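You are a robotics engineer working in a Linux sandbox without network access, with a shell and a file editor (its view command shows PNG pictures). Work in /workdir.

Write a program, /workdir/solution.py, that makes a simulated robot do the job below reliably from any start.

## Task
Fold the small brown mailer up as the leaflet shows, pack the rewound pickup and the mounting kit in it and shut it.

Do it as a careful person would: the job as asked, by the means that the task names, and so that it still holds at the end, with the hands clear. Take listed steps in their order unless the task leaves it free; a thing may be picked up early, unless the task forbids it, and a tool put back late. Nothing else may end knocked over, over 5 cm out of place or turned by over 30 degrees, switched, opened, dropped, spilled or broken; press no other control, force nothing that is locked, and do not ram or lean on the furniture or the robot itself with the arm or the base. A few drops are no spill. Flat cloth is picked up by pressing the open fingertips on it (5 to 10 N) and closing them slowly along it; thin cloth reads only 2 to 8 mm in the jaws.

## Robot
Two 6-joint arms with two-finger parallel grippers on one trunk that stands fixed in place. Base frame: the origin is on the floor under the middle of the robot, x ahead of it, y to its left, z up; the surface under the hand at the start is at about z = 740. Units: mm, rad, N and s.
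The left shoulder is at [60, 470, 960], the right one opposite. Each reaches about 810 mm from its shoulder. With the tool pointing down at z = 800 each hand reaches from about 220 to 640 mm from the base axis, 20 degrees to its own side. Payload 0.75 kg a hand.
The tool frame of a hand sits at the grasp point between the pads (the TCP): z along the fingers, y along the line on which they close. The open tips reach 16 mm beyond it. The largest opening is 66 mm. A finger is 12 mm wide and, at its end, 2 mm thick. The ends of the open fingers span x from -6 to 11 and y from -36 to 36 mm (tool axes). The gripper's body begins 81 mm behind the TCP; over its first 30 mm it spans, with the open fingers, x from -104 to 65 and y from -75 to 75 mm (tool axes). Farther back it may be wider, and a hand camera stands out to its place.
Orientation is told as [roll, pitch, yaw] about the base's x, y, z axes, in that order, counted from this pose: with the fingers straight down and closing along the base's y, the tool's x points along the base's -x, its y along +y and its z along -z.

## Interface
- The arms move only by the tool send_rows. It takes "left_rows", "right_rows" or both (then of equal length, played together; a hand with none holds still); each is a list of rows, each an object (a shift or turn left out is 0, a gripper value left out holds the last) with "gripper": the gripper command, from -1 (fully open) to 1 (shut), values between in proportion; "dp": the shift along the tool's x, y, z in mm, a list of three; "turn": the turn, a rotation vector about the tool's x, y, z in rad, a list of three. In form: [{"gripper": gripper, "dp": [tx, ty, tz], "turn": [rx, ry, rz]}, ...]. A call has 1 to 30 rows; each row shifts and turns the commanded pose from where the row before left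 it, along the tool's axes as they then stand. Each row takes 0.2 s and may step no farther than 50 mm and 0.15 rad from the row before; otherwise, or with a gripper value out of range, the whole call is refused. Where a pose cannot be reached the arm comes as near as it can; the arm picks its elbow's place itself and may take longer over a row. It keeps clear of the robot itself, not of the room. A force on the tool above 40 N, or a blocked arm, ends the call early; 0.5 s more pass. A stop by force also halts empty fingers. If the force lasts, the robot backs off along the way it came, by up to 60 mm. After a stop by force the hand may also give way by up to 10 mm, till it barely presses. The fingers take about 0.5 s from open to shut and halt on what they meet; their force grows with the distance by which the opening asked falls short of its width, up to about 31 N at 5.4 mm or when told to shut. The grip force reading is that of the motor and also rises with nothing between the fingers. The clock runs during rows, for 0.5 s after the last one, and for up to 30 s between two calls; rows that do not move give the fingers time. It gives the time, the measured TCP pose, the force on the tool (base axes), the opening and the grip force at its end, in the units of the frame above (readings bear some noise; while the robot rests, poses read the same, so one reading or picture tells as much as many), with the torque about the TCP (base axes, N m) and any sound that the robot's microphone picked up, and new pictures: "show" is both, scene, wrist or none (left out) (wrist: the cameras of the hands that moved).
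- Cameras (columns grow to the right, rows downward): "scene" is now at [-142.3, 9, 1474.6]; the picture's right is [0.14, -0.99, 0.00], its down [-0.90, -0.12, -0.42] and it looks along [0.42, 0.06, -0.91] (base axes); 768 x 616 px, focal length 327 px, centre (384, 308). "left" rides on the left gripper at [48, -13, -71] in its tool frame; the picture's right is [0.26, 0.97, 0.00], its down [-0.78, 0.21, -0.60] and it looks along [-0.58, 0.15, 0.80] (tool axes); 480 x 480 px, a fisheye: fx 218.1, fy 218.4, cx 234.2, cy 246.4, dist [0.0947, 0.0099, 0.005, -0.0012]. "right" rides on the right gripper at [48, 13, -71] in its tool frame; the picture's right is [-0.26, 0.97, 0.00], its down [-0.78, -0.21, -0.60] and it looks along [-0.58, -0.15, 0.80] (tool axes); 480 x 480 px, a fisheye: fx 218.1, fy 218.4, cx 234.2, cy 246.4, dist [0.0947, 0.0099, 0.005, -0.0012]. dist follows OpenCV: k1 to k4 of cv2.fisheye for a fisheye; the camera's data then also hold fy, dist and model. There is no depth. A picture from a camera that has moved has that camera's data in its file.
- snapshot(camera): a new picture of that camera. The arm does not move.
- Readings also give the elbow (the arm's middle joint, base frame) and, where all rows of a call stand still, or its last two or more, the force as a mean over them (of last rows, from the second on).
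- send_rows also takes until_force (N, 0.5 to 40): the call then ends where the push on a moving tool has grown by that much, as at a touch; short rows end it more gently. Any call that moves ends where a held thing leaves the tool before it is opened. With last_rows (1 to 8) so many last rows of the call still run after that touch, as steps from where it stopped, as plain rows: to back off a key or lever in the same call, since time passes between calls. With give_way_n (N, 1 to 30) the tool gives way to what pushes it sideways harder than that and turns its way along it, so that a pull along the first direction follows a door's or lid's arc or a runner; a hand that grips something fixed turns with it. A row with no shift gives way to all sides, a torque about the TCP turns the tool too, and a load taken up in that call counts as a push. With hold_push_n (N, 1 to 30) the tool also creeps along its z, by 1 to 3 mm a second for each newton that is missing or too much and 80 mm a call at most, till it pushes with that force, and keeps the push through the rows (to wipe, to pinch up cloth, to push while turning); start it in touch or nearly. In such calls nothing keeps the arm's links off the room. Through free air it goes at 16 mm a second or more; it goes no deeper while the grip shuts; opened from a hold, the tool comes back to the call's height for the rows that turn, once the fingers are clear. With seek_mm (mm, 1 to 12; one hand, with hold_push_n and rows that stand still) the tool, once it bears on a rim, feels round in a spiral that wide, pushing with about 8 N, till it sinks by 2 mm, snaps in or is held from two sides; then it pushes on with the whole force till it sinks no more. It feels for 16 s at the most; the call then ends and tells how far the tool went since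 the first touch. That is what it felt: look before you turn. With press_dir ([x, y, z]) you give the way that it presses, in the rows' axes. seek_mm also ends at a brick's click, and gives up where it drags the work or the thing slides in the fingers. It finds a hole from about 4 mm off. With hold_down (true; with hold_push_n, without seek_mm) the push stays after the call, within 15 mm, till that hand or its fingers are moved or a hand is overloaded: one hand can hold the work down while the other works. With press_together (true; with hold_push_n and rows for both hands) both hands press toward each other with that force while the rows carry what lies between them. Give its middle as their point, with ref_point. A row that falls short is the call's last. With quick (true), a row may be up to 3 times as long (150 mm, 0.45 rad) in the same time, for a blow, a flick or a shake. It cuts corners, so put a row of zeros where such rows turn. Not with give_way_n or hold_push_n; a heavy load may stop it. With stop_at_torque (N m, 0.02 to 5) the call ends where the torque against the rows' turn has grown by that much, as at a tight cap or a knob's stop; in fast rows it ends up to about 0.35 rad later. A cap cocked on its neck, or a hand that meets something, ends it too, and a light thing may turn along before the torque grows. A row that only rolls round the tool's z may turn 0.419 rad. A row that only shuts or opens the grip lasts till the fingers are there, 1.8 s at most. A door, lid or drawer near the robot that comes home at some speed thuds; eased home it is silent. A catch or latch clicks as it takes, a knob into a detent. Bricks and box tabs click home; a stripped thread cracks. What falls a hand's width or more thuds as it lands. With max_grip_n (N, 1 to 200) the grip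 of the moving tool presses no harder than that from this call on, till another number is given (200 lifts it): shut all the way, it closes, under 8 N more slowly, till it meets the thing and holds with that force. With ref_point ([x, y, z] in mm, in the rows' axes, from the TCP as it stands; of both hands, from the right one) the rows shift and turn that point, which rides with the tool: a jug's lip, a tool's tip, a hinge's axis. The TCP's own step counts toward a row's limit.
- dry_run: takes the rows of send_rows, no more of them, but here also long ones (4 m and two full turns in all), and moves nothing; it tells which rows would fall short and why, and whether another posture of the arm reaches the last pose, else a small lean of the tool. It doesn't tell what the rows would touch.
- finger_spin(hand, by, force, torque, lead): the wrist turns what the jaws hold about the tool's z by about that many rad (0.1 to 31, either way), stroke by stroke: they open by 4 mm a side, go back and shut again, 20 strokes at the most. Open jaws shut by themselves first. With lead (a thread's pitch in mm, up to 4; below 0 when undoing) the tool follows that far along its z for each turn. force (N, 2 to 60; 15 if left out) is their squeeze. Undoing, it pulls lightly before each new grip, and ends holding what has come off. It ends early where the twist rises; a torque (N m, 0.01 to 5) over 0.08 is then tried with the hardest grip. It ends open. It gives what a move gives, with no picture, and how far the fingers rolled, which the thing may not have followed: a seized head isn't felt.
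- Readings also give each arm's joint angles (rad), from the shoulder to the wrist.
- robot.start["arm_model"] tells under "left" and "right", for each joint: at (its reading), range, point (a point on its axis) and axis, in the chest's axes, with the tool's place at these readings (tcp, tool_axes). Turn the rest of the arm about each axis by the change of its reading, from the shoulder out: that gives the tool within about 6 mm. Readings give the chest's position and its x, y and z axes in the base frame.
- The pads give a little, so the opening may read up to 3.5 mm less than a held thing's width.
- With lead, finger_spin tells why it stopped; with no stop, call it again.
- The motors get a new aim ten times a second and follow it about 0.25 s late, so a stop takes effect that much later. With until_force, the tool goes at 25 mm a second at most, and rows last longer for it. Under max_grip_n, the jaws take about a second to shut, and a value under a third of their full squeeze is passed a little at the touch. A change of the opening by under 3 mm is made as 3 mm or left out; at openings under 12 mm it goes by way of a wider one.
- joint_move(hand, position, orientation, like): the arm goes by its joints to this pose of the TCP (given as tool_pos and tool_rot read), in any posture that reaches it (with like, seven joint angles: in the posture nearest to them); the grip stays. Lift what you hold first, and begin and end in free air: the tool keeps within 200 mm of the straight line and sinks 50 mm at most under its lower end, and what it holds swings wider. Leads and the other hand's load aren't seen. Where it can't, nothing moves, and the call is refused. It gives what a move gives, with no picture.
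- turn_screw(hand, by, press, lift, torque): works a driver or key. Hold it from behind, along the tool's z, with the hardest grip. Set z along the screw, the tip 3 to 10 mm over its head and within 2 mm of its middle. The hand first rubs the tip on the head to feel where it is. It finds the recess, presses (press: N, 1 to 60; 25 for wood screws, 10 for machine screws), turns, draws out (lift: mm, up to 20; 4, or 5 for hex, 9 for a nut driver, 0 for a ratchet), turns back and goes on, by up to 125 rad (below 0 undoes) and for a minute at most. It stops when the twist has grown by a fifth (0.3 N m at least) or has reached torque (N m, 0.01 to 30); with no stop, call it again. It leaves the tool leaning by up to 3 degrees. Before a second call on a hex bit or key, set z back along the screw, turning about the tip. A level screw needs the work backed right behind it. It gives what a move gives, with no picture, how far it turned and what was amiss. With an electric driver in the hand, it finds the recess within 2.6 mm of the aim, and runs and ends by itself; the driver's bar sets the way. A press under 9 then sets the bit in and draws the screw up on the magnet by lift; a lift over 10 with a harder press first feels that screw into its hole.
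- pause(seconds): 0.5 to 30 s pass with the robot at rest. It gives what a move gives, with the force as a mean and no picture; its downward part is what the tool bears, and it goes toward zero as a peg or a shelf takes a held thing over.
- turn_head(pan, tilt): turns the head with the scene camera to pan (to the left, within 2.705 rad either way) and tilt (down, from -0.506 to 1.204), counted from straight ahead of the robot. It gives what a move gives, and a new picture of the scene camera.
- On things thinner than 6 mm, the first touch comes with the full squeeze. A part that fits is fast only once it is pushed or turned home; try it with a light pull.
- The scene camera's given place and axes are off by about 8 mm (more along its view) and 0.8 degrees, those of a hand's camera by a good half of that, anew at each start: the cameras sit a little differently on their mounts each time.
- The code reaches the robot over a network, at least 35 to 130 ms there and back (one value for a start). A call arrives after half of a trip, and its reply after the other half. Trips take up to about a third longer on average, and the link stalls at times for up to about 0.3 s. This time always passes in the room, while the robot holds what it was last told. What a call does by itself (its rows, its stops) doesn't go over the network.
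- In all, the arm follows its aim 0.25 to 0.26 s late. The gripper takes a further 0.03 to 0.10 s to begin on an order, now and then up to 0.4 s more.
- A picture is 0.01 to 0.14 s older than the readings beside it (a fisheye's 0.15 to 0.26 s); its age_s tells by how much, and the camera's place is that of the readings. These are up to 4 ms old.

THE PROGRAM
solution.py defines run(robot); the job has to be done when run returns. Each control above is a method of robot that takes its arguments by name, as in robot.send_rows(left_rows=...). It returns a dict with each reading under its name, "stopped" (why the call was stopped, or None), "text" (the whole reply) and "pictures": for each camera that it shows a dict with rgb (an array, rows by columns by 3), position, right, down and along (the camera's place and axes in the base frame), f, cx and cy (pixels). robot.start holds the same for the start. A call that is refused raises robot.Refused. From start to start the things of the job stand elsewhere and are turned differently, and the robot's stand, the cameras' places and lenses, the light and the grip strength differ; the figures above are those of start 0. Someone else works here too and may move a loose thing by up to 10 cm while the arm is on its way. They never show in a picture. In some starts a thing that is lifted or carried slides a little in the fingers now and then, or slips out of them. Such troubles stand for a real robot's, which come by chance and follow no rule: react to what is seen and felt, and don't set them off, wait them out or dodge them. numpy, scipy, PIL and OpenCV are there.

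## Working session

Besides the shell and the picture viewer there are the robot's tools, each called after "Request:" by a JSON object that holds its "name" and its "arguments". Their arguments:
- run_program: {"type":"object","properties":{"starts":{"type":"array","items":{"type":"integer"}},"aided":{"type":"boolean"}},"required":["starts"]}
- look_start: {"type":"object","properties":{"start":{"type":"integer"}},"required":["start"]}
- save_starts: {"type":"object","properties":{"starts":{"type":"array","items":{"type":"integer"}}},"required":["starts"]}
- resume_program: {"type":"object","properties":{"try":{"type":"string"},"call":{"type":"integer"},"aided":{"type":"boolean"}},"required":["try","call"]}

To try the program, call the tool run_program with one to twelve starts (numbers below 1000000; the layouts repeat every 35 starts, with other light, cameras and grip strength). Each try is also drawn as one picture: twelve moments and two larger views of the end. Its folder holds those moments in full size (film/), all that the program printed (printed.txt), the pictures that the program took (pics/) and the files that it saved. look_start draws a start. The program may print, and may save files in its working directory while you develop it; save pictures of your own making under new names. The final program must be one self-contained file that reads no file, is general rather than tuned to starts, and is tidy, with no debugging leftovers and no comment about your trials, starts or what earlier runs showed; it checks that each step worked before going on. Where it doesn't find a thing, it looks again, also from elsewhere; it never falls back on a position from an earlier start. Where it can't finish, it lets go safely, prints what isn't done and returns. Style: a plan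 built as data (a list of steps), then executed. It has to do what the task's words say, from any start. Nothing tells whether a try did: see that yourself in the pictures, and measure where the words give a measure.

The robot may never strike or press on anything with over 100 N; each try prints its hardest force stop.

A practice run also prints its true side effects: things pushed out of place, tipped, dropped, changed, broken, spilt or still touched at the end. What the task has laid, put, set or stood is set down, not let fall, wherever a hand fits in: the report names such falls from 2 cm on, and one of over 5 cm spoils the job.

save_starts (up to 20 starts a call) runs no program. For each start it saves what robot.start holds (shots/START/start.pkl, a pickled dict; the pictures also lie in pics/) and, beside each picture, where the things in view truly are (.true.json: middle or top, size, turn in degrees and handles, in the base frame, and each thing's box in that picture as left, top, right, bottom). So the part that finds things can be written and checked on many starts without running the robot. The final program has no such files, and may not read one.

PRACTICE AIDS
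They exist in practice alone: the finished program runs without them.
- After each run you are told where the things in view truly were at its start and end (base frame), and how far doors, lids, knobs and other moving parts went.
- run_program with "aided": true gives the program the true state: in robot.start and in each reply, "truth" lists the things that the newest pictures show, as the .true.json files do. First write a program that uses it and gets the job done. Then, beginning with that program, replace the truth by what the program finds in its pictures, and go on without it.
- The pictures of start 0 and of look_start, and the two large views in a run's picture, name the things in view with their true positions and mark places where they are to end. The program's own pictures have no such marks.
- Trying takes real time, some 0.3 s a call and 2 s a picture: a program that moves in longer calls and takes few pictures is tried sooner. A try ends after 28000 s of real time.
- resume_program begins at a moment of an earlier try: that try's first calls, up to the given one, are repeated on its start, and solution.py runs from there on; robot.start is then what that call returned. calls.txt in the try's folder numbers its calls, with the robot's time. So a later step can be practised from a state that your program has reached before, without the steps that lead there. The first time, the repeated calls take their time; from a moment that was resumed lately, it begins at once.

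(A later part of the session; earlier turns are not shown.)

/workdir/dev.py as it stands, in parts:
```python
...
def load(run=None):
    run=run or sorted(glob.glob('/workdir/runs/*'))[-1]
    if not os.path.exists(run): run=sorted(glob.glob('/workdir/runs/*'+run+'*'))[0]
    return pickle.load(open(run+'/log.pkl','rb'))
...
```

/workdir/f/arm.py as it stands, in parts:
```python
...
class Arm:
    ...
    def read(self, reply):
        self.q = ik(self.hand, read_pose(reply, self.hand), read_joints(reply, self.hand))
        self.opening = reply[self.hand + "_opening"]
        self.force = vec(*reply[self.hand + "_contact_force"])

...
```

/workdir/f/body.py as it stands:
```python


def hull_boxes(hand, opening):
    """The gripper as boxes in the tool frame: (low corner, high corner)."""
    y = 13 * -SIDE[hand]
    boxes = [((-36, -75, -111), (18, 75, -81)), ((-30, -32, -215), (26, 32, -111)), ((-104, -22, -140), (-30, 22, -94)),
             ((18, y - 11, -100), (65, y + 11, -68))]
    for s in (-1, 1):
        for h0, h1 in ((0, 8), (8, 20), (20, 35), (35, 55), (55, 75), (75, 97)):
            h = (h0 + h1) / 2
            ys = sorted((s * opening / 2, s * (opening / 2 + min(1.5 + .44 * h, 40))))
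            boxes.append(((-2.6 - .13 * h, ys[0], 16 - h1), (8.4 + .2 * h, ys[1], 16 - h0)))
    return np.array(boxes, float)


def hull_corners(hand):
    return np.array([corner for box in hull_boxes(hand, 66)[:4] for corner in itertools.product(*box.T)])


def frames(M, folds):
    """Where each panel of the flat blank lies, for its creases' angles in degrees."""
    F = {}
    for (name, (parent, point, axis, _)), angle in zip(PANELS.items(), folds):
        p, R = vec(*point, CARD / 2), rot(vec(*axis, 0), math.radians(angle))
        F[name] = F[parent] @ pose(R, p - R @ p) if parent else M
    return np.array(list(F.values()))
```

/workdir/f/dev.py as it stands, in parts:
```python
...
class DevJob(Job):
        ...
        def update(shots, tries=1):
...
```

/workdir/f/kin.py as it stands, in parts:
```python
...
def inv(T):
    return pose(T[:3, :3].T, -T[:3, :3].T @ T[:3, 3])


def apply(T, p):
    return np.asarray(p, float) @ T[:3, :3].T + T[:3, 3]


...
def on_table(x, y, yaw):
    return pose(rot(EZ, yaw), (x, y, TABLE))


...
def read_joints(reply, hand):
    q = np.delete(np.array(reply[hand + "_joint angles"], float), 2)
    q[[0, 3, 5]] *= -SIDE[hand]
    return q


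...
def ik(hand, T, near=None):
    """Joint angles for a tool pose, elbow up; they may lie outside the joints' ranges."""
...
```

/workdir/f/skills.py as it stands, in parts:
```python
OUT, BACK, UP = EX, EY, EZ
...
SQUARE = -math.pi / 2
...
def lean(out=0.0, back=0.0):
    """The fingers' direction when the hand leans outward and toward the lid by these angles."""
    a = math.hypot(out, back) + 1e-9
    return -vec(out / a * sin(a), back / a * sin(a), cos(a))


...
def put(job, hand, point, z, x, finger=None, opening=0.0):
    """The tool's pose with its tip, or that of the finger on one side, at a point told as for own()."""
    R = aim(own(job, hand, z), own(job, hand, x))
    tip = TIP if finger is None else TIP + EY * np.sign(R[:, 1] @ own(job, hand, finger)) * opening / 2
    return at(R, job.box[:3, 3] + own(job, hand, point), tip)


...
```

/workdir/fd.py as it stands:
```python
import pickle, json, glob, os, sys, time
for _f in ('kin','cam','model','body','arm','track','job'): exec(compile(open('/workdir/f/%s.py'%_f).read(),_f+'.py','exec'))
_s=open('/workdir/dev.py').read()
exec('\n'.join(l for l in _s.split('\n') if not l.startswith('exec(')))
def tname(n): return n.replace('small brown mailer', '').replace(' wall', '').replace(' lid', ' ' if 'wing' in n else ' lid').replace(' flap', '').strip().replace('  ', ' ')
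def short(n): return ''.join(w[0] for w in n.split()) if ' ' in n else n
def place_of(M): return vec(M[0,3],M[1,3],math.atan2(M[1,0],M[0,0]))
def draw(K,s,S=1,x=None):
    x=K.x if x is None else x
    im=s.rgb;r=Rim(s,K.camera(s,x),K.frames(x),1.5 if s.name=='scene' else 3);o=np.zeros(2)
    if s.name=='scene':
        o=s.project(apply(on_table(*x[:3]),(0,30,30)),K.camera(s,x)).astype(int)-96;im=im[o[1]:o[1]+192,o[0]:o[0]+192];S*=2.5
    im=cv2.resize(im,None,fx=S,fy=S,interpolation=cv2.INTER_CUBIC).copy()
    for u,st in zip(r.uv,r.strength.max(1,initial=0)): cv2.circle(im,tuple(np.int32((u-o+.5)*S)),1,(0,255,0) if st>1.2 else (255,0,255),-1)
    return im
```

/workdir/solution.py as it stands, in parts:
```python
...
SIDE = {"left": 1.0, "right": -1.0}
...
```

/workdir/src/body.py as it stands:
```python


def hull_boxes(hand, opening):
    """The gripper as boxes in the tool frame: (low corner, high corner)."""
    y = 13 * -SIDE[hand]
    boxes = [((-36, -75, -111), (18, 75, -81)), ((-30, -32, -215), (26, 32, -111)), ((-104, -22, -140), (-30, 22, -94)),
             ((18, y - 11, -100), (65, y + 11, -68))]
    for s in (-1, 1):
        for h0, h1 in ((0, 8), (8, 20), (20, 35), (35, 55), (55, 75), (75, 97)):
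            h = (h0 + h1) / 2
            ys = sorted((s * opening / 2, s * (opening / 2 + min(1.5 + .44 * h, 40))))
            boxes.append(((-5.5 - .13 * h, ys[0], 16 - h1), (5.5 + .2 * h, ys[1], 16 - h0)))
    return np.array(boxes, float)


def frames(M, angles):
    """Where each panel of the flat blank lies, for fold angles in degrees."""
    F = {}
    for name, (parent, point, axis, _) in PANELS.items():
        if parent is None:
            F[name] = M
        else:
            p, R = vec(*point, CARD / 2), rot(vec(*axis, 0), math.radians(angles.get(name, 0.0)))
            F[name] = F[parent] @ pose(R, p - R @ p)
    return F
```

```bash
cd /workdir && for s in 12 17; do echo == $s; grep -v '^  ' runs/057_start$s/out.txt | grep -v 'calibrate' | sed '/^-- 20/q' | cut -c1-130 | awk '/^L/ && NF<=10 {next} {print}'; done
```

```text
== 12
-- 0 find the mailer and the board from call 0 t 0.0
S   6 find:5 board scene fit 0.79 at 357 -28 5 off 1 1 -1 age 5
-- 1 measure the left arm from call 6 t 8.5
-- 2 measure the right arm from call 31 t 59.5
-- 3 slide the board aside from call 58 t 119.7
S  62 find:5 board scene fit 0.81 at 364 -18 6 off 1 2 -0 age 4
S  64 find:5 kit scene fit 0.59 at 367 -55 6 off -0 2 -0 age 0
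S  66 find:5 pickup scene fit 0.85 at 358 24 6 off -0 0 -0 age 0
S  75 find:5 board scene fit 0.92 at 393 -345 0 off 1 2 0 age 0
-- 4 bring the blank between the hands from call 75 t 161.4
-- 5 measure the right arm over the blank from call 98 t 191.1
-- 6 measure the left arm over the blank from call 124 t 243.6
-- 7 bend up the back wall's ear from call 151 t 303.3
-- 8 raise the back wall from call 182 t 344.6
-- 9 bend up the front wall's ear from call 202 t 393.8
-- 10 raise the front wall from call 247 t 456.5
L 267 raise_wall:28 sl share 0.97 off -0.5 -0.5 0.3° lfe 7/3~1
-- 11 fold in the left front ear from call 267 t 503.2
L 284 fold_ear:23 sl share 0.95 off -0.3 -0.5 0.0° lfe 82/86~1
-- 12 fold in the left back ear from call 284 t 568.5
L 287 fold_ear:12 sl share 0.95 off -0.3 -0.4 0.0° lfe 82/86~1
-- 13 square the back wall from call 300 t 628.4
-- 14 square the front wall from call 310 t 662.0
-- 15 bend up the left side from call 322 t 707.0
L 354 scoop:22 sl share 0.88 off -1.2 0.0 0.2° lt -0/4~2
-- 16 roll and lock the left side from call 354 t 740.0
!! 368 seat_side:8  ['heard: click']
-- 17 fold in the right front ear from call 373 t 794.5
L 382 hold_front:7 sl share 0.97 off -0.3 -0.6 0.2° li 101/97~3
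-- 18 fold in the right back ear from call 402 t 870.7
L 405 fold_ear:12 sr share 0.97 off -0.8 -0.8 0.2° lt 79/82~4
L 418 fold_ear:23 sr share 0.95 off -0.7 -1.0 0.7° lt 78/82~4
-- 19 bend up the right side from call 418 t 932.0
L 422 scoop:7 sr share 0.91 off -0.4 -0.8 0.5° rfe 87/68~1 lt 78/82~5
L 443 scoop:22 sr share 0.92 off -1.0 -0.8 0.4° lt 77/82~4
-- 20 roll and lock the right side from call 443 t 959.0
== 17
-- 0 find the mailer and the board from call 0 t 0.0
S   6 find:5 board scene fit 0.74 at 419 -70 -10 off 1 4 1 age 5
-- 1 measure the left arm from call 6 t 8.0
-- 2 measure the right arm from call 31 t 56.7
-- 3 slide the board aside from call 57 t 108.0
S  61 find:5 board scene fit 0.75 at 428 -70 -10 off 1 4 1 age 3
S  63 find:5 pickup scene fit 0.79 at 418 -110 -10 off -0 7 1 age 0
S  65 find:5 kit scene fit 0.46 at 434 -33 -10 off -0 4 1 age 0
S  73 find:5 board scene fit 0.84 at 407 -333 -19 off 2 6 0 age 0
-- 4 bring the blank between the hands from call 73 t 146.8
-- 5 measure the right arm over the blank from call 96 t 176.1
-- 6 measure the left arm over the blank from call 125 t 229.8
-- 7 bend up the back wall's ear from call 152 t 288.5
-- 8 raise the back wall from call 197 t 347.9
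-- 9 bend up the front wall's ear from call 217 t 396.5
-- 10 raise the front wall from call 262 t 454.6
L 282 raise_wall:28 sl share 0.98 off 0.2 0.7 -0.4° lfe 7/2~1
-- 11 fold in the left front ear from call 282 t 500.1
L 299 fold_ear:23 sl share 0.95 off 0.1 0.5 -0.4° lfe 80/83~1
-- 12 fold in the left back ear from call 299 t 565.1
L 302 fold_ear:12 sl share 0.95 off 0.0 0.8 -0.3° lfe 79/83~1
-- 13 square the back wall from call 315 t 625.9
-- 14 square the front wall from call 325 t 658.0
-- 15 bend up the left side from call 337 t 703.2
-- 16 roll and lock the left side from call 369 t 735.2
!! 406 seat_side:9  ['heard: click']
-- 17 fold in the right front ear from call 410 t 845.6
L 439 fold_ear:23 sr share 0.94 off -0.1 0.1 -0.0° rfe 89/85~2
-- 18 fold in the right back ear from call 439 t 920.7
L 442 fold_ear:12 sr share 0.94 off -0.0 0.1 -0.0° rfe 89/85~1
L 455 fold_ear:23 sr share 0.95 off -0.5 0.1 0.0° rfe 87/68~1
-- 19 bend up the right side from call 455 t 980.9
L 459 scoop:7 sr share 0.93 off -0.4 0.2 -0.1° rfe 87/68~1 rbe 93/89~1
L 480 scoop:22 sr share 0.95 off 0.5 0.0 0.3° rfe 86/68~1
-- 20 roll and lock the right side from call 480 t 1007.0
```

```bash
cd /workdir && for s in 7 12; do echo == $s; sed -n '/^-- 19/,/^-- 20/p' runs/057_start$s/out.txt | cut -c1-130; done; sed -n '/^-- 15/,/^-- 16/p' runs/057_start7/out.txt | cut -c1-130; cat side.py | head -30
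```

```text
== 7
-- 19 bend up the right side from call 463 t 933.4
  464 scoop:6 r at 179 -22 27 err 1 -1 -0 F 8 -9 3 op 66 | | 387 14 -88 
L 467 scoop:7 sr share 0.89 off 0.7 2.2 -0.3° rfe 88/67~2
  468 scoop:8 r at 179 -21 4 err 0 -1 3 F 8 -8 17 op 66 | | 387 14 -88 
  469 scoop:9 r at 179 -21 4 err 0 -0 0 F 5 -5 3 op 66 | | 387 15 -88 
  470 scoop:10 r at 183 -21 3 err 3 1 -0 F 2 2 6 op 45 | rt=-0 | 387 15 -88 
  471 scoop:11 r at 183 -21 3 err 7 2 4 F 23 -16 19 op 45 | | 388 16 -88 
  472 scoop:17 r at 183 -21 3 err 7 2 -1 F 13 -4 -4 op 45 | | 388 16 -88 
  473 scoop:17 r at 183 -21 4 err 8 2 -3 F 11 0 -8 op 44 | | 388 16 -88 
  474 scoop:17 r at 184 -21 6 err 9 2 -4 F 9 -1 -8 op 43 | | 388 16 -88 
  475 scoop:17 r at 184 -21 10 err 9 2 -4 F 8 -1 -9 op 43 | | 388 16 -88 
  476 scoop:17 r at 183 -21 14 err 10 2 -5 F 11 -2 -9 op 43 | ri=4 rt=4 | 388 16 -88 
  477 scoop:17 r at 182 -21 18 err 10 2 -5 F 11 -3 -8 op 44 | ri=8 rt=8 | 388 16 -88 
  478 scoop:17 r at 179 -20 25 err 10 2 -4 F 12 -3 -7 op 44 | ri=12 rt=11 | 388 16 -88 
  479 scoop:17 r at 176 -20 32 err 11 2 -3 F 12 -4 -4 op 44 | ri=16 rt=14 | 388 16 -88 
  480 scoop:17 r at 167 -20 43 err 7 3 1 F 11 -4 -3 op 43 | ri=32 | 388 16 -88 
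  481 scoop:17 r at 156 -20 47 err 3 3 -1 F 13 -9 3 op 42 | ri=46 | 388 16 -88 
  482 scoop:17 r at 147 -21 52 err 2 2 -1 F 13 -9 3 op 42 | ri=56 | 388 16 -88 
  483 scoop:17 r at 138 -21 54 err 2 2 -1 F 13 -10 2 op 42 | ri=65 | 388 16 -88 
  484 scoop:20 r at 140 -21 86 err 1 2 -1 F 2 -2 -8 op 42 | ri=30 rt=-0 | 388 16 -88 
  485 ready:5 r at 192 -10 120 err 0 1 -0 F -9 13 -3 op 42 | | 388 16 -88 
L 488 scoop:22 sr share 0.88 off 0.6 1.8 0.0° rfe 88/67~2
-- 20 roll and lock the right side from call 488 t 959.3
== 12
-- 19 bend up the right side from call 418 t 932.0
  419 scoop:6 r at 178 -21 30 err 1 -0 3 F 10 -9 4 op 66 | | 386 17 -92 
L 422 scoop:7 sr share 0.91 off -0.4 -0.8 0.5° rfe 87/68~1 lt 78/82~5
  423 scoop:8 r at 178 -22 4 err 1 -2 4 F 3 -2 13 op 66 | | 386 17 -92 
  424 scoop:9 r at 179 -23 4 err 0 -0 0 F 0 -1 1 op 66 | | 386 17 -92 
  425 scoop:10 r at 182 -25 3 err 3 1 -1 F 4 -0 3 op 44 | ri=3 | 386 17 -91 
  426 scoop:11 r at 183 -23 3 err 8 1 4 F 23 -15 16 op 44 | | 387 18 -91 
  427 scoop:17 r at 183 -23 4 err 8 1 -0 F 12 -2 -6 op 44 | | 387 18 -91 
  428 scoop:17 r at 183 -23 4 err 8 1 -2 F 10 -1 -6 op 43 | | 387 18 -91 
  429 scoop:17 r at 183 -23 7 err 9 2 -3 F 5 3 -9 op 43 | | 387 19 -91 
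  430 scoop:17 r at 183 -23 11 err 9 2 -3 F 8 1 -8 op 43 | | 387 19 -91 
  431 scoop:17 r at 182 -23 16 err 10 2 -3 F 10 -0 -8 op 43 | rt=5 | 387 19 -91 
  432 scoop:17 r at 181 -23 21 err 10 2 -2 F 10 -2 -8 op 43 | ri=9 rt=9 | 387 19 -91 
  433 scoop:17 r at 178 -23 28 err 9 2 -2 F 10 -2 -7 op 43 | ri=13 rt=13 | 387 19 -91 
  434 scoop:17 r at 174 -23 35 err 9 2 -1 F 9 -1 -6 op 43 | ri=20 | 387 19 -91 
  435 scoop:17 r at 167 -23 43 err 8 2 0 F 10 -2 -4 op 43 | ri=32 | 387 19 -91 
  436 scoop:17 r at 157 -23 49 err 4 2 1 F 14 -9 3 op 42 | ri=44 | 387 19 -91 
  437 scoop:17 r at 148 -23 53 err 4 1 0 F 14 -9 3 op 42 | ri=53 | 387 19 -91 
  438 scoop:17 r at 139 -24 55 err 3 1 0 F 13 -10 3 op 42 | ri=62 | 387 19 -91 
  439 scoop:20 r at 141 -24 87 err 2 0 -0 F 3 -0 -9 op 42 | ri=28 rt=2 | 387 19 -91 
  440 ready:5 r at 193 -13 120 err 1 -1 -0 F -9 11 -2 op 42 | | 387 18 -91 
L 443 scoop:22 sr share 0.92 off -1.0 -0.8 0.4° lt 77/82~4
-- 20 roll and lock the right side from call 443 t 959.0
-- 15 bend up the left side from call 367 t 719.1
  368 let_go:9 r at 145 1 29 err -1 -0 -0 F -5 9 -9 op 60 | | 384 15 -88 
  369 hold_down:11 r at 88 4 29 err 1 1 -1 F 8 -10 6 op 30 | | 384 15 -88 
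L 372 hold_down:12 sl share 0.89 off 0.3 2.6 0.1°
  373 hold_down:13 r at 68 4 9 err -1 1 2 F 8 -8 10 op 30 | | 384 15 -88 
  374 hold_down:15 r at 67 5 8 err -2 1 -0 F -1 1 21 op 30 | | 384 15 -88 
  375 scoop:6 l at -179 -20 28 err -2 0 0 F -7 -6 4 op 66 | | 384 15 -88 
L 378 scoop:7 sl share 0.93 off 0.2 2.8 0.0°
  379 scoop:8 l at -179 -20 3 err -2 -1 3 F -6 -8 13 op 66 | | 384 15 -88 
  380 scoop:9 l at -179 -20 3 err -0 0 -0 F 2 -1 3 op 66 | | 384 15 -88 
  381 scoop:10 l at -184 -19 2 err -3 1 -1 F -2 0 3 op 42 | | 384 14 -88 
  382 scoop:11 l at -183 -19 2 err -8 1 3 F -23 -16 18 op 43 | | 384 13 -88 
  383 scoop:17 l at -183 -19 2 err -8 1 -2 F -6 2 -8 op 43 | | 385 13 -88 
  384 scoop:17 l at -183 -19 3 err -7 2 -4 F -2 6 -8 op 43 | | 385 12 -88 
  385 scoop:17 l at -183 -19 6 err -7 2 -4 F -6 3 -9 op 43 | | 385 12 -88 
  386 scoop:17 l at -182 -19 11 err -7 2 -3 F -7 2 -9 op 43 | | 385 12 -88 
  387 scoop:17 l at -182 -19 15 err -8 1 -3 F -9 -1 -9 op 43 | li=4 lo=3 lt=4 | 385 12 -88 
  388 scoop:17 l at -181 -19 20 err -9 1 -3 F -9 -1 -8 op 43 | li=7 lt=7 | 385 12 -88 
  389 scoop:17 l at -178 -19 27 err -8 1 -2 F -10 -1 -8 op 43 | li=12 lo=-0 lt=12 | 385 12 -88 
  390 scoop:17 l at -174 -19 34 err -8 1 -2 F -10 -2 -6 op 43 | li=18 | 385 12 -88 
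  391 scoop:17 l at -167 -19 44 err -7 1 1 F -9 -3 -5 op 43 | li=30 | 385 12 -88 
  392 scoop:17 l at -160 -19 50 err -5 2 2 F -14 -8 6 op 43 | li=44 | 385 11 -88 
  393 scoop:17 l at -149 -19 56 err -3 2 3 F -14 -10 8 op 42 | li=61 lt=7 | 385 11 -88 
  394 scoop:17 l at -139 -19 59 err -1 2 4 F -12 -8 7 op 42 | li=73 | 385 11 -88 
  395 scoop:20 l at -141 -20 89 err 0 1 1 F 0 -2 -8 op 42 | li=34 lt=0 | 385 11 -88 
  396 ready:5 l at -193 -10 120 err 0 -1 0 F 8 11 -3 op 42 | | 385 11 -88 
L 399 scoop:22 sl share 0.87 off 0.1 2.4 -0.1°
-- 16 roll and lock the left side from call 399 t 749.9
exec(open('/workdir/dev.py').read())
exec(open('/workdir/src/body.py').read())
import sys
L=load(sys.argv[1]); want=[int(a) for a in sys.argv[2:]]
ims=[];ang={}
for d in L:
    if not d.get('truth') or 'now' not in d: continue
    for t in d['truth']:
        n=t['name'].replace('small brown mailer','').replace(' wall','').replace(' lid wing',' wing').replace(' flap','').strip()
        if 'now' in t: ang[n]=t['now']
        if n=='': b=t
    if d['n'] not in want: continue
    M=pose(rot(EZ,math.radians(b['yaw'])),[*b['centre'][:2],740])
    im=np.full((440,520,3),255,np.uint8)
    px=lambda P:np.round(np.c_[(P[:,1]+150)*2,(200-P[:,2])*2]).astype(np.int32)
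    for n,F in frames(np.eye(4),ang).items():
        if n in('base','front','back','lid','tuck','left wing'):
            o=np.array(PANELS[n][3],float)
            for z in (0,3): cv2.polylines(im,[px(apply(F,np.c_[o,np.full(len(o),z)]))],True,(150,90,0),1)
    for h,c in (('left',(255,0,0)),('right',(0,0,255))):
        T=inv(M)@d['now'][h]
        for bx in hull_boxes(h,d[h+'_opening']):
            P=apply(T,np.array([[x,y,z] for x in bx[:,0] for y in bx[:,1] for z in bx[:,2]]))
            cv2.polylines(im,[cv2.convexHull(px(P))],True,c,1)
    cv2.putText(im,'%d lid %.1f tuck %.1f'%(d['n'],ang['lid'],ang['tuck']),(5,430),0,.6,(0,0,0),1);ims.append(im)
save('a',grid(ims,3))
```

View /workdir/runs/057_start12/film.png

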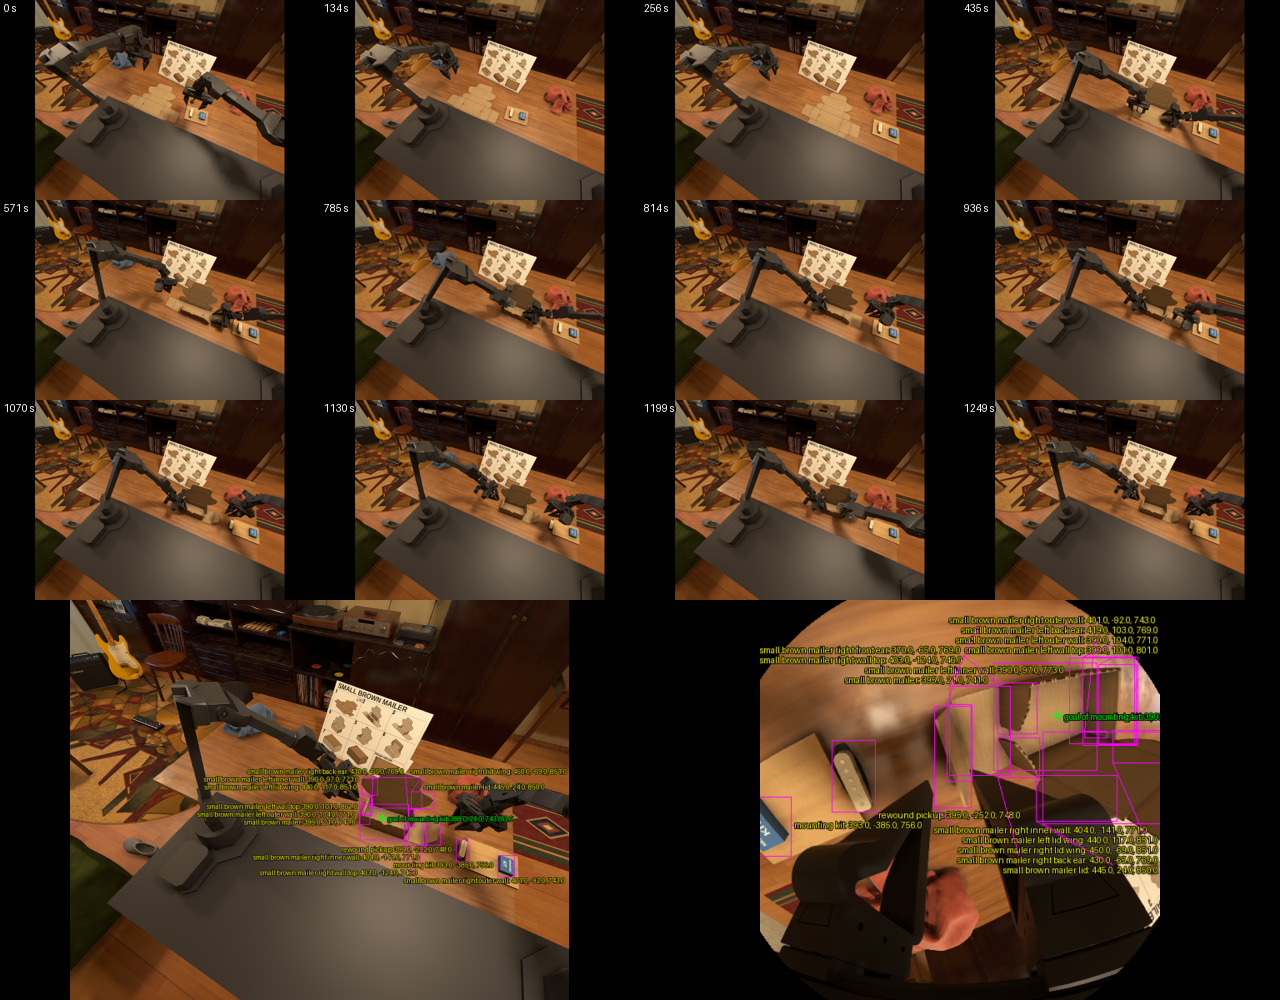

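```bash
cd /workdir && sed -n '/^-- 17/,/^-- 19/p' runs/057_start7/out.txt | cut -c1-130; sed -n '/^-- 9/,/^XX/p' runs/057_start7/out.txt | cut -c1-130; sed -n '/^-- 16/,/^-- 17/p' runs/057_start17/out.txt | cut -c1-130
```

```text
-- 17 fold in the right front ear from call 418 t 797.9
  419 let_go:9 r at 119 1 65 err -1 -2 1 F -7 11 -8 op 30 | | 385 15 -88 
  420 ready:5 l at -192 -5 119 err -2 2 -1 F 6 12 -3 op 24 | | 385 15 -88 
L 423 hold_front:5 sl share 0.94 off 0.0 2.9 -0.1° lt 84/80~3
  424 hold_front:6 l at -39 -48 86 err -1 2 -2 F -8 -7 3 op 24 | | 385 15 -88 
L 427 hold_front:7 sl share 0.95 off 0.2 2.8 -0.2° lt 84/80~3
  428 hold_front:8 l at -37 -48 50 err 1 2 2 F -6 -6 9 op 24 | | 385 15 -88 
  429 hold_front:10 l at -36 -50 50 err 2 3 2 F -5 -8 8 op 2 | | 387 15 -88 
  430 hold_front:15 l at -36 -50 50 err -0 0 0 F -2 -2 11 op 2 | | 387 15 -88 
  431 ready:5 r at 189 -11 119 err -1 0 -1 F -1 -1 -7 op 30 | | 387 15 -88 
L 434 fold_ear:12 sr share 0.96 off -0.1 2.2 0.1° li 102/98~4
  435 fold_ear:17 r at 153 -62 88 err 15 16 39 F -0 3 5 op 0 | | 387 15 -88 
  438 fold_ear:18 r at 102 -78 13 err -0 -1 -1 F 6 -7 6 op 0 | | 387 15 -88 
  439 fold_ear:20 r at 55 -21 17 err 1 5 1 F -6 11 -9 op 0 | rfe=140 | 387 15 -88 
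  441 fold_ear:22 r at 145 -15 61 err -0 -0 -1 F -7 10 -8 op 0 | rfe=83 | 387 15 -88 
  442 ready:5 r at 149 -29 83 err -40 -23 -37 F 1 2 -7 op 0 | | 387 15 -88 
L 447 fold_ear:23 sr share 0.94 off 0.1 2.2 0.1° rfe 90/83~2
-- 18 fold in the right back ear from call 447 t 873.4
L 450 fold_ear:12 sr share 0.94 off 0.1 2.2 0.1° rfe 90/83~2
  451 fold_ear:17 r at 165 17 94 err 27 -65 46 F 6 -12 1 op 0 | | 387 15 -88 
  454 fold_ear:18 r at 104 82 12 err 2 -0 -1 F 8 -13 7 op 0 | rbe=-9 | 387 15 -88 
  455 fold_ear:20 r at 55 30 15 err 0 -1 -2 F 9 -9 6 op 0 | rbe=146 rfe=94 | 387 15 -88 
  456 fold_ear:21 | rbe=149 rfe=87 | 387 15 -88 
  457 fold_ear:22 r at 145 14 62 err 0 -1 -1 F -7 10 -8 op 0 | rbe=88 rfe=67 | 387 14 -88 
  458 ready:5 r at 145 -13 86 err -44 -6 -34 F 2 -2 -9 op 0 | | 387 14 -88 
L 463 fold_ear:23 sr share 0.93 off 0.4 2.1 -0.1°
-- 19 bend up the right side from call 463 t 933.4
-- 9 bend up the front wall's ear from call 193 t 357.6
  194 let_go:9 r at 182 -2 70 err 0 -1 2 F -8 7 -8 op 60 | | 307 13 -92 
  195 station:19 l at -143 -0 29 err -2 -2 -1 F -1 1 5 op 0 | | 307 13 -92 
  196 station:19 r at 140 -1 30 err 1 -2 -0 F 9 -7 5 op 0 | | 307 13 -92 
L 200 station:20 slr share 0.84 off -0.5 -0.2 0.0°
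  201 station:22 r at 140 -0 6 err -0 0 4 F 11 -7 15 op 0 | | 307 13 -92 
  202 station:24 r at 138 7 5 err -1 -5 2 F 10 -19 20 op 0 | | 359 15 -81 
  203 station:25 r at 138 3 50 err -1 -1 0 F -6 13 -8 op 0 | | 359 14 -81 
L 207 station:27 slr share 0.97 off 0.3 2.9 -0.3°
  208 station:19 l at -141 5 29 err -1 1 -1 F 7 8 -8 op 0 | | 359 14 -81 
  209 station:19 r at 141 1 31 err 0 -1 1 F -2 4 5 op 0 | | 359 14 -81 
L 213 station:20 slr share 0.97 off 0.3 2.8 -0.3°
  214 station:22 r at 140 1 6 err 0 -0 4 F 9 -13 13 op 0 | | 360 14 -81 
  215 station:24 r at 140 1 6 err 1 -1 3 F 11 -15 19 op 0 | | 385 17 -88 
  216 station:25 r at 139 -6 51 err 0 -0 1 F -7 11 -7 op 0 | | 385 17 -88 
L 220 station:27 slr share 0.96 off 0.1 2.5 -0.1°
  221 ready:5 l at -190 -8 118 err -0 -1 -2 F 6 8 -4 op 0 | back=82 | 385 17 -88 
  222 ready:5 r at 191 -9 121 err 1 -1 1 F -1 -1 -7 op 0 | | 385 17 -88 
  223 hold_down:11 r at 89 -26 31 err 2 -1 0 F -0 4 4 op 45 | | 385 17 -88 
L 226 hold_down:12 sl share 0.93 off 0.4 2.5 -0.2°
  227 hold_down:13 r at 69 -25 8 err -0 -1 2 F 9 -9 9 op 45 | | 385 17 -88 
  228 hold_down:15 r at 69 -25 8 err -0 0 -0 F 1 1 19 op 45 | | 385 17 -88 
  229 scoop:6 l at -95 -75 26 err 3 -2 -1 F -10 -6 3 op 66 | | 385 17 -88 
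L 232 scoop:7 sl share 0.92 off 0.1 3.0 -0.1°
  233 scoop:8 l at -99 -73 3 err -1 -0 2 F -1 -0 14 op 66 | | 385 17 -88 
  234 scoop:9 l at -99 -73 3 err -0 -0 -0 F -5 -4 4 op 66 | | 385 17 -88 
  235 scoop:10 l at -105 -72 1 err -5 -0 -1 F -6 -3 10 op 44 | | 386 17 -87 
!! 236 scoop:11 stopped in row 1 (left hand): the force on the tool passed its limit at 40 N (the readings are from after the stop
  236 scoop:11 l at -105 -73 2 err -9 -1 2 F 0 0 1 op 44 | | 386 16 -87 
XX 236 a move was stopped: stopped in row 1 (left hand): the force on the tool passed its limit at 40 N (the readings are from aft
-- 16 roll and lock the left side from call 369 t 735.2
  370 roll_side:10 l at -237 3 48 err -1 1 1 F 2 3 6 op 0 | | 400 19 -91 
  371 roll_side:11 l at -206 3 9 err -1 1 2 F -4 -9 7 op 0 | | 400 19 -91 
  372 roll_side:14 l at -121 3 63 err -2 1 -0 F -4 -0 -8 op 0 | li=39 lo=54 lt=7 | 400 19 -91 
  373 work_side:2 l at -105 3 69 err -2 1 1 F -9 -11 4 op 14 | lfe=87 li=36 lo=75 | 400 19 -91 
  374 work_side:2 l at -94 3 68 err -1 1 1 F -2 0 -6 op 28 | lo=89 | 400 19 -91 
  375 work_side:2 l at -87 6 66 err -2 3 3 F -14 -11 9 op 27 | lbe=93 lfe=92 li=53 lt=18 | 400 19 -91 
  376 work_side:2 l at -79 7 63 err 1 4 7 F -12 -9 8 op 24 | li=57 lt=40 | 400 19 -91 
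  377 work_side:2 l at -78 8 57 err 2 4 8 F 2 4 10 op 24 | lbe=90 lt=62 | 400 19 -91 
  378 work_side:2 l at -75 7 48 err 3 2 6 F -9 -8 5 op 24 | lfe=89 li=74 lo=86 lt=66 | 400 19 -91 
  379 work_side:2 l at -74 7 27 err 3 0 3 F -11 -8 5 op 24 | li=79 lt=82 | 400 19 -91 
  381 seat_side:6 l at -79 7 29 err -1 -1 -2 F 11 7 -11 op 8 | li=110 lo=90 lt=70 | 399 20 -91 
  382 seat_side:7 l at -87 8 28 err -4 3 -2 F -3 -9 4 op 25 | li=108 lt=72 | 400 22 -92 
  383 seat_side:8 l at -87 9 10 err -4 4 3 F -0 -6 10 op 25 | | 400 22 -92 
  384 seat_side:9 l at -76 9 75 err -0 4 0 F 6 4 -7 op 24 | li=105 | 400 22 -92 
  385 roll_side:23 l at -84 3 35 err -1 1 -0 F 0 1 5 op 46 | | 400 22 -92 
  386 roll_side:24 l at -85 0 28 err -1 -3 -7 F -1 -4 6 op 46 | | 400 22 -92 
  387 roll_side:25 l at -78 4 62 err 0 2 -1 F -1 0 -10 op 46 | | 400 22 -92 
  388 roll_side:28 l at -75 5 73 err 1 1 0 F -12 -10 2 op 24 | | 400 22 -92 
  389 work_side:2 l at -75 5 43 err 0 1 1 F 1 3 6 op 24 | | 400 22 -92 
  390 work_side:2 l at -72 6 26 err 1 1 2 F -12 -8 4 op 24 | | 400 22 -92 
  392 seat_side:6 l at -79 6 25 err -2 1 -4 F 13 9 -4 op 8 | | 400 22 -92 
  393 seat_side:7 l at -87 8 28 err -5 3 -1 F -3 -9 5 op 25 | li=110 lt=69 | 401 24 -92 
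  394 seat_side:8 l at -87 9 8 err -5 4 1 F -2 -6 8 op 25 | lt=72 | 401 24 -92 
  395 seat_side:9 l at -73 5 73 err 1 0 -2 F -2 -0 -8 op 24 | li=107 lid=1 | 401 24 -92 
  396 roll_side:23 l at -80 3 35 err 1 1 -0 F 2 2 5 op 46 | | 401 24 -92 
  397 roll_side:24 l at -83 -1 25 err -4 -4 -10 F -3 -6 4 op 46 | | 401 24 -92 
  398 roll_side:25 l at -75 3 61 err 1 2 -2 F -0 1 -9 op 46 | | 401 24 -92 
  399 roll_side:28 l at -72 4 74 err 1 1 1 F -11 -10 3 op 24 | | 401 24 -92 
  400 work_side:2 l at -72 4 43 err 1 0 1 F 1 1 6 op 24 | | 401 24 -92 
  401 work_side:2 l at -72 5 25 err -0 1 1 F -13 -9 5 op 24 | | 401 24 -92 
  403 seat_side:6 l at -79 6 24 err -5 2 -4 F 12 11 -4 op 8 | | 401 24 -93 
  404 seat_side:7 l at -87 7 26 err -5 3 -2 F -3 -8 3 op 25 | li=110 | 401 24 -93 
  405 seat_side:8 l at -87 8 9 err -5 4 2 F -3 -8 9 op 25 | li=106 | 401 24 -93 
!! 406 seat_side:9  ['heard: click']
  406 seat_side:9 l at -73 5 73 err 1 1 -2 F -1 -0 -10 op 24 | li=98 lt=81 | 401 24 -93 
  407 ready:5 l at -185 -13 118 err -0 0 -2 F 7 14 -5 op 24 | | 401 24 -93 
L 410 roll_side:31 sl share 0.94 off -0.1 0.1 0.0°
-- 17 fold in the right front ear from call 410 t 845.6
```

```bash
cd /workdir && cat > t1.py <<'E'
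exec(open('fd.py').read())
L=pickle.load(open('runs/057_start7/log.pkl','rb'))
for d in L:
    if d['kind']=='move' and d['n'] in (431,435,436,437,438,439,441,442,443,444,451,452,453,454,455,457,458,459,460,464,489):
        print(d['n'],d['where'],np.round(read_joints(d,'right'),2),np.round(ik('right',d['cmd']['right']),2),d['time'])
E
python3 t1.py; cat > t2.py <<'E'
exec(open('fd.py').read())
import json
out=[]
for s in range(35):
    T={t['name']:t for t in json.load(open(glob.glob('shots/%d/pics/*scene.true.json'%s)[0]))} if isinstance(json.load(open(glob.glob('shots/%d/pics/*scene.true.json'%s)[0])),list) else None
    if T is None: print(json.load(open(glob.glob('shots/%d/pics/*scene.true.json'%s)[0])).keys()); break
    if 'order board' not in T: continue
    b=T['order board'];B=inv(on_table(*b['centre'][:2],math.radians(b['yaw'])))
    print(s,b['yaw'],[ (np.round(apply(B,T[n]['centre'])[:2]).tolist(),round(T[n]['yaw']-b['yaw'])) for n in ('mounting kit','rewound pickup') if n in T])
E
python3 t2.py | head -12
```

```text
431 ready:5 [ 0.6   0.29  1.89  0.43  0.82 -2.86] [ 0.61  0.24  1.88  0.43  0.83 -2.85] 815.1
435 fold_ear:17 [ 0.62  0.35  2.02  0.9   0.75 -0.84] [ 0.62  0.34  2.02  0.91  0.75 -0.83] 823.1
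436 fold_ear:17 [0.63 0.42 2.14 1.38 0.68 1.18] [0.64 0.4  2.15 1.39 0.68 1.19] 829.8
437 fold_ear:17 [0.64 0.44 2.22 1.64 0.64 2.25] [0.64 0.44 2.22 1.64 0.64 2.26] 833.6
438 fold_ear:18 [0.73 0.59 2.12 1.79 0.61 2.16] [0.73 0.58 2.11 1.79 0.61 2.17] 835.1
439 fold_ear:20 [0.73 0.7  1.82 1.53 0.59 2.49] [0.74 0.65 1.82 1.52 0.59 2.5 ] 840.9
441 fold_ear:22 [0.53 0.49 2.03 1.37 0.71 2.47] [0.53 0.45 2.03 1.37 0.71 2.48] 854.3
442 ready:5 [0.56 0.42 1.96 1.02 0.76 0.46] [0.56 0.38 1.96 1.02 0.77 0.47] 860.9
443 ready:5 [ 0.58  0.35  1.9   0.66  0.81 -1.53] [ 0.58  0.31  1.9   0.66  0.81 -1.53] 867.6
444 ready:5 [ 0.6   0.3   1.86  0.43  0.84 -2.86] [ 0.6   0.26  1.86  0.43  0.84 -2.86] 872.2
451 fold_ear:17 [ 0.54  0.45  1.77  0.68  0.83 -0.88] [ 0.54  0.44  1.76  0.68  0.83 -0.87] 882.5
452 fold_ear:17 [0.49 0.6  1.68 0.94 0.83 1.1 ] [0.49 0.59 1.67 0.94 0.82 1.12] 889.1
453 fold_ear:17 [0.44 0.72 1.61 1.14 0.82 2.7 ] [0.44 0.71 1.6  1.14 0.82 2.71] 894.5
454 fold_ear:18 [0.51 0.83 1.52 1.19 0.76 2.71] [0.52 0.83 1.51 1.19 0.76 2.71] 896.0
455 fold_ear:20 [0.75 0.72 1.82 2.04 0.42 2.05] [0.75 0.71 1.81 2.02 0.42 2.06] 901.6
457 fold_ear:22 [0.52 0.5  2.01 1.48 0.63 2.39] [0.52 0.46 2.01 1.47 0.64 2.41] 914.9
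458 ready:5 [0.55 0.43 1.96 1.08 0.71 0.36] [0.56 0.38 1.95 1.07 0.72 0.37] 921.5
459 ready:5 [ 0.58  0.34  1.91  0.67  0.79 -1.65] [ 0.58  0.3   1.89  0.67  0.79 -1.65] 928.1
460 ready:5 [ 0.6   0.29  1.88  0.43  0.83 -2.86] [ 0.6   0.25  1.86  0.43  0.84 -2.86] 932.3
464 scoop:6 [ 0.76  0.53  1.8   0.1   0.77 -2.49] [ 0.76  0.53  1.78  0.09  0.78 -2.49] 935.9
489 roll_side:10 [ 0.26  0.53  2.06  1.29  0.86 -0.85] [ 0.25  0.53  2.07  1.3   0.87 -0.84] 966.0
dict_keys(['time_s', 'things'])
```

```bash
cd /workdir && cat > t2.py <<'E'
exec(open('fd.py').read())
import json
for s in range(35):
    T={}
    for f in glob.glob('shots/%d/pics/*.true.json'%s): T.update({t['name']:t for t in json.load(open(f))['things']})
    if 'order board' not in T: continue
    b=T['order board'];B=inv(on_table(*b['centre'][:2],math.radians(b['yaw'])))
    print(s,b['yaw'],[ (np.round(apply(B,T[n]['centre'])[:2]).tolist(),round(T[n]['yaw']-b['yaw'])) for n in ('mounting kit','rewound pickup') if n in T])
E
python3 t2.py | head -12
```

```text
1 164.0 [([-1.0, 38.0], 0), ([0.0, -44.0], 0)]
8 121.0 [([-0.0, 39.0], 0), ([-1.0, -44.0], 0)]
9 -108.0 [([0.0, 38.0], 0), ([-0.0, -44.0], 0)]
10 -127.0 [([0.0, 38.0], 0), ([-0.0, -44.0], 0)]
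11 160.0 [([-0.0, 38.0], 0), ([-0.0, -44.0], 0)]
12 -174.0 [([-0.0, 38.0], 0), ([0.0, -43.0], 0)]
13 10.0 [([1.0, 38.0], 0), ([0.0, -44.0], 0)]
15 -148.0 [([1.0, 39.0], 0), ([-0.0, -44.0], 0)]
16 -151.0 [([0.0, 38.0], 0), ([0.0, -45.0], 0)]
17 -11.0 [([-0.0, 38.0], 0), ([-1.0, -44.0], 0)]
18 -83.0 [([-0.0, 37.0], 0), ([1.0, -44.0], 0)]
19 120.0 [([0.0, 38.0], 0), ([0.0, -44.0], 0)]
```

```bash
cd /workdir && ls -l --time-style=full-iso runs/057_start*/{solution.py,out.txt,film.png} | cut -c24-; head -5 runs/057_start7/calls.txt; cat > t1.py <<'E'
exec(open('fd.py').read())
exec(open('f/skills.py').read())
L=pickle.load(open('runs/057_start7/log.pkl','rb'))
class J: box=on_table(388,18,SQUARE)
for h in SIDE:
  for x in (BACK,BACK+OUT*.6,BACK-OUT*.6,OUT,-OUT,-BACK):
    print(h,x,np.round(ik(h,put(J,h,(190,-10,120),lean(20),x)),2))
  for x in (OUT,-OUT): print('press',x,np.round(ik(h,put(J,h,(78,0,60),lean(0,-20),x)),2))
for d in L:
    if d['kind']=='move' and d['n'] in (317,318,319,320,333,334,335,336,375):
        print(d['n'],d['where'],np.round(read_joints(d,'left'),2))
E
python3 t1.py
```

```text
t 1335158 1970-01-01 00:00:00.000000000 +0000 runs/057_start12/film.png
t   31349 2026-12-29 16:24:52.439295380 +0000 runs/057_start12/out.txt
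t   77013 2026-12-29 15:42:46.772266794 +0000 runs/057_start12/solution.py
t 1258987 1970-01-01 00:00:00.000000000 +0000 runs/057_start17/film.png
t   31456 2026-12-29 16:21:44.727616158 +0000 runs/057_start17/out.txt
t   77013 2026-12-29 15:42:48.561856384 +0000 runs/057_start17/solution.py
t 1214733 1970-01-01 00:00:00.000000000 +0000 runs/057_start7/film.png
t   29926 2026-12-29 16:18:38.760440537 +0000 runs/057_start7/out.txt
t   77013 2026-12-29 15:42:48.446269871 +0000 runs/057_start7/solution.py
1 1.8 s joint_move
2 3.5 s joint_move
3 4.7 s pause
4 4.7 s snapshot
5 7.6 s pause
left [0. 1. 0.] [-0.54  0.22  1.98 -0.42  0.8   2.88]
left [0.6 1.  0. ] [-0.54  0.22  1.97 -0.42  0.8   2.36]
left [-0.6  1.   0. ] [-0.53  0.22  1.98 -0.42  0.8  -2.89]
left [1. 0. 0.] [-0.54  0.23  1.96 -0.42  0.81  1.3 ]
left [-1. -0. -0.] [-0.53  0.23  1.98 -0.42  0.8  -1.82]
left [-0. -1. -0.] [-0.53  0.24  1.96 -0.42  0.81 -0.26]
press [1. 0. 0.] [-0.98  0.57  1.63  0.41  0.78  0.32]
press [-1. -0. -0.] [-0.97  0.56  1.66  0.42  0.77 -2.82]
right [0. 1. 0.] [ 0.62  0.28  1.9   0.4   0.8  -2.78]
right [0.6 1.  0. ] [ 0.62  0.28  1.89  0.4   0.8  -2.26]
right [-0.6  1.   0. ] [0.62 0.27 1.9  0.4  0.8  2.99]
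right [1. 0. 0.] [ 0.62  0.28  1.88  0.39  0.81 -1.2 ]
right [-1. -0. -0.] [0.61 0.28 1.89 0.4  0.8  1.92]
right [-0. -1. -0.] [0.61 0.29 1.88 0.4  0.81 0.36]
press [1. 0. 0.] [ 1.02  0.65  1.47 -0.39  0.86 -0.32]
press [-1. -0. -0.] [ 1.01  0.64  1.5  -0.4   0.85  2.82]
317 fold_ear:17 [-0.57  0.28  2.15 -0.93  0.76  0.75]
318 fold_ear:17 [-0.58  0.35  2.29 -1.48  0.7  -1.26]
319 fold_ear:17 [-0.59  0.39  2.35 -1.72  0.68 -2.21]
320 fold_ear:18 [-0.68  0.55  2.25 -1.9   0.66 -2.1 ]
333 fold_ear:17 [-0.49  0.36  1.95 -0.69  0.82  0.8 ]
334 fold_ear:17 [-0.42  0.52  1.87 -0.98  0.82 -1.19]
335 fold_ear:17 [-0.38  0.63  1.82 -1.21  0.81 -2.64]
336 fold_ear:18 [-0.45  0.75  1.73 -1.28  0.76 -2.62]
375 scoop:6 [-0.71  0.47  1.92 -0.07  0.77  2.4 ]
```

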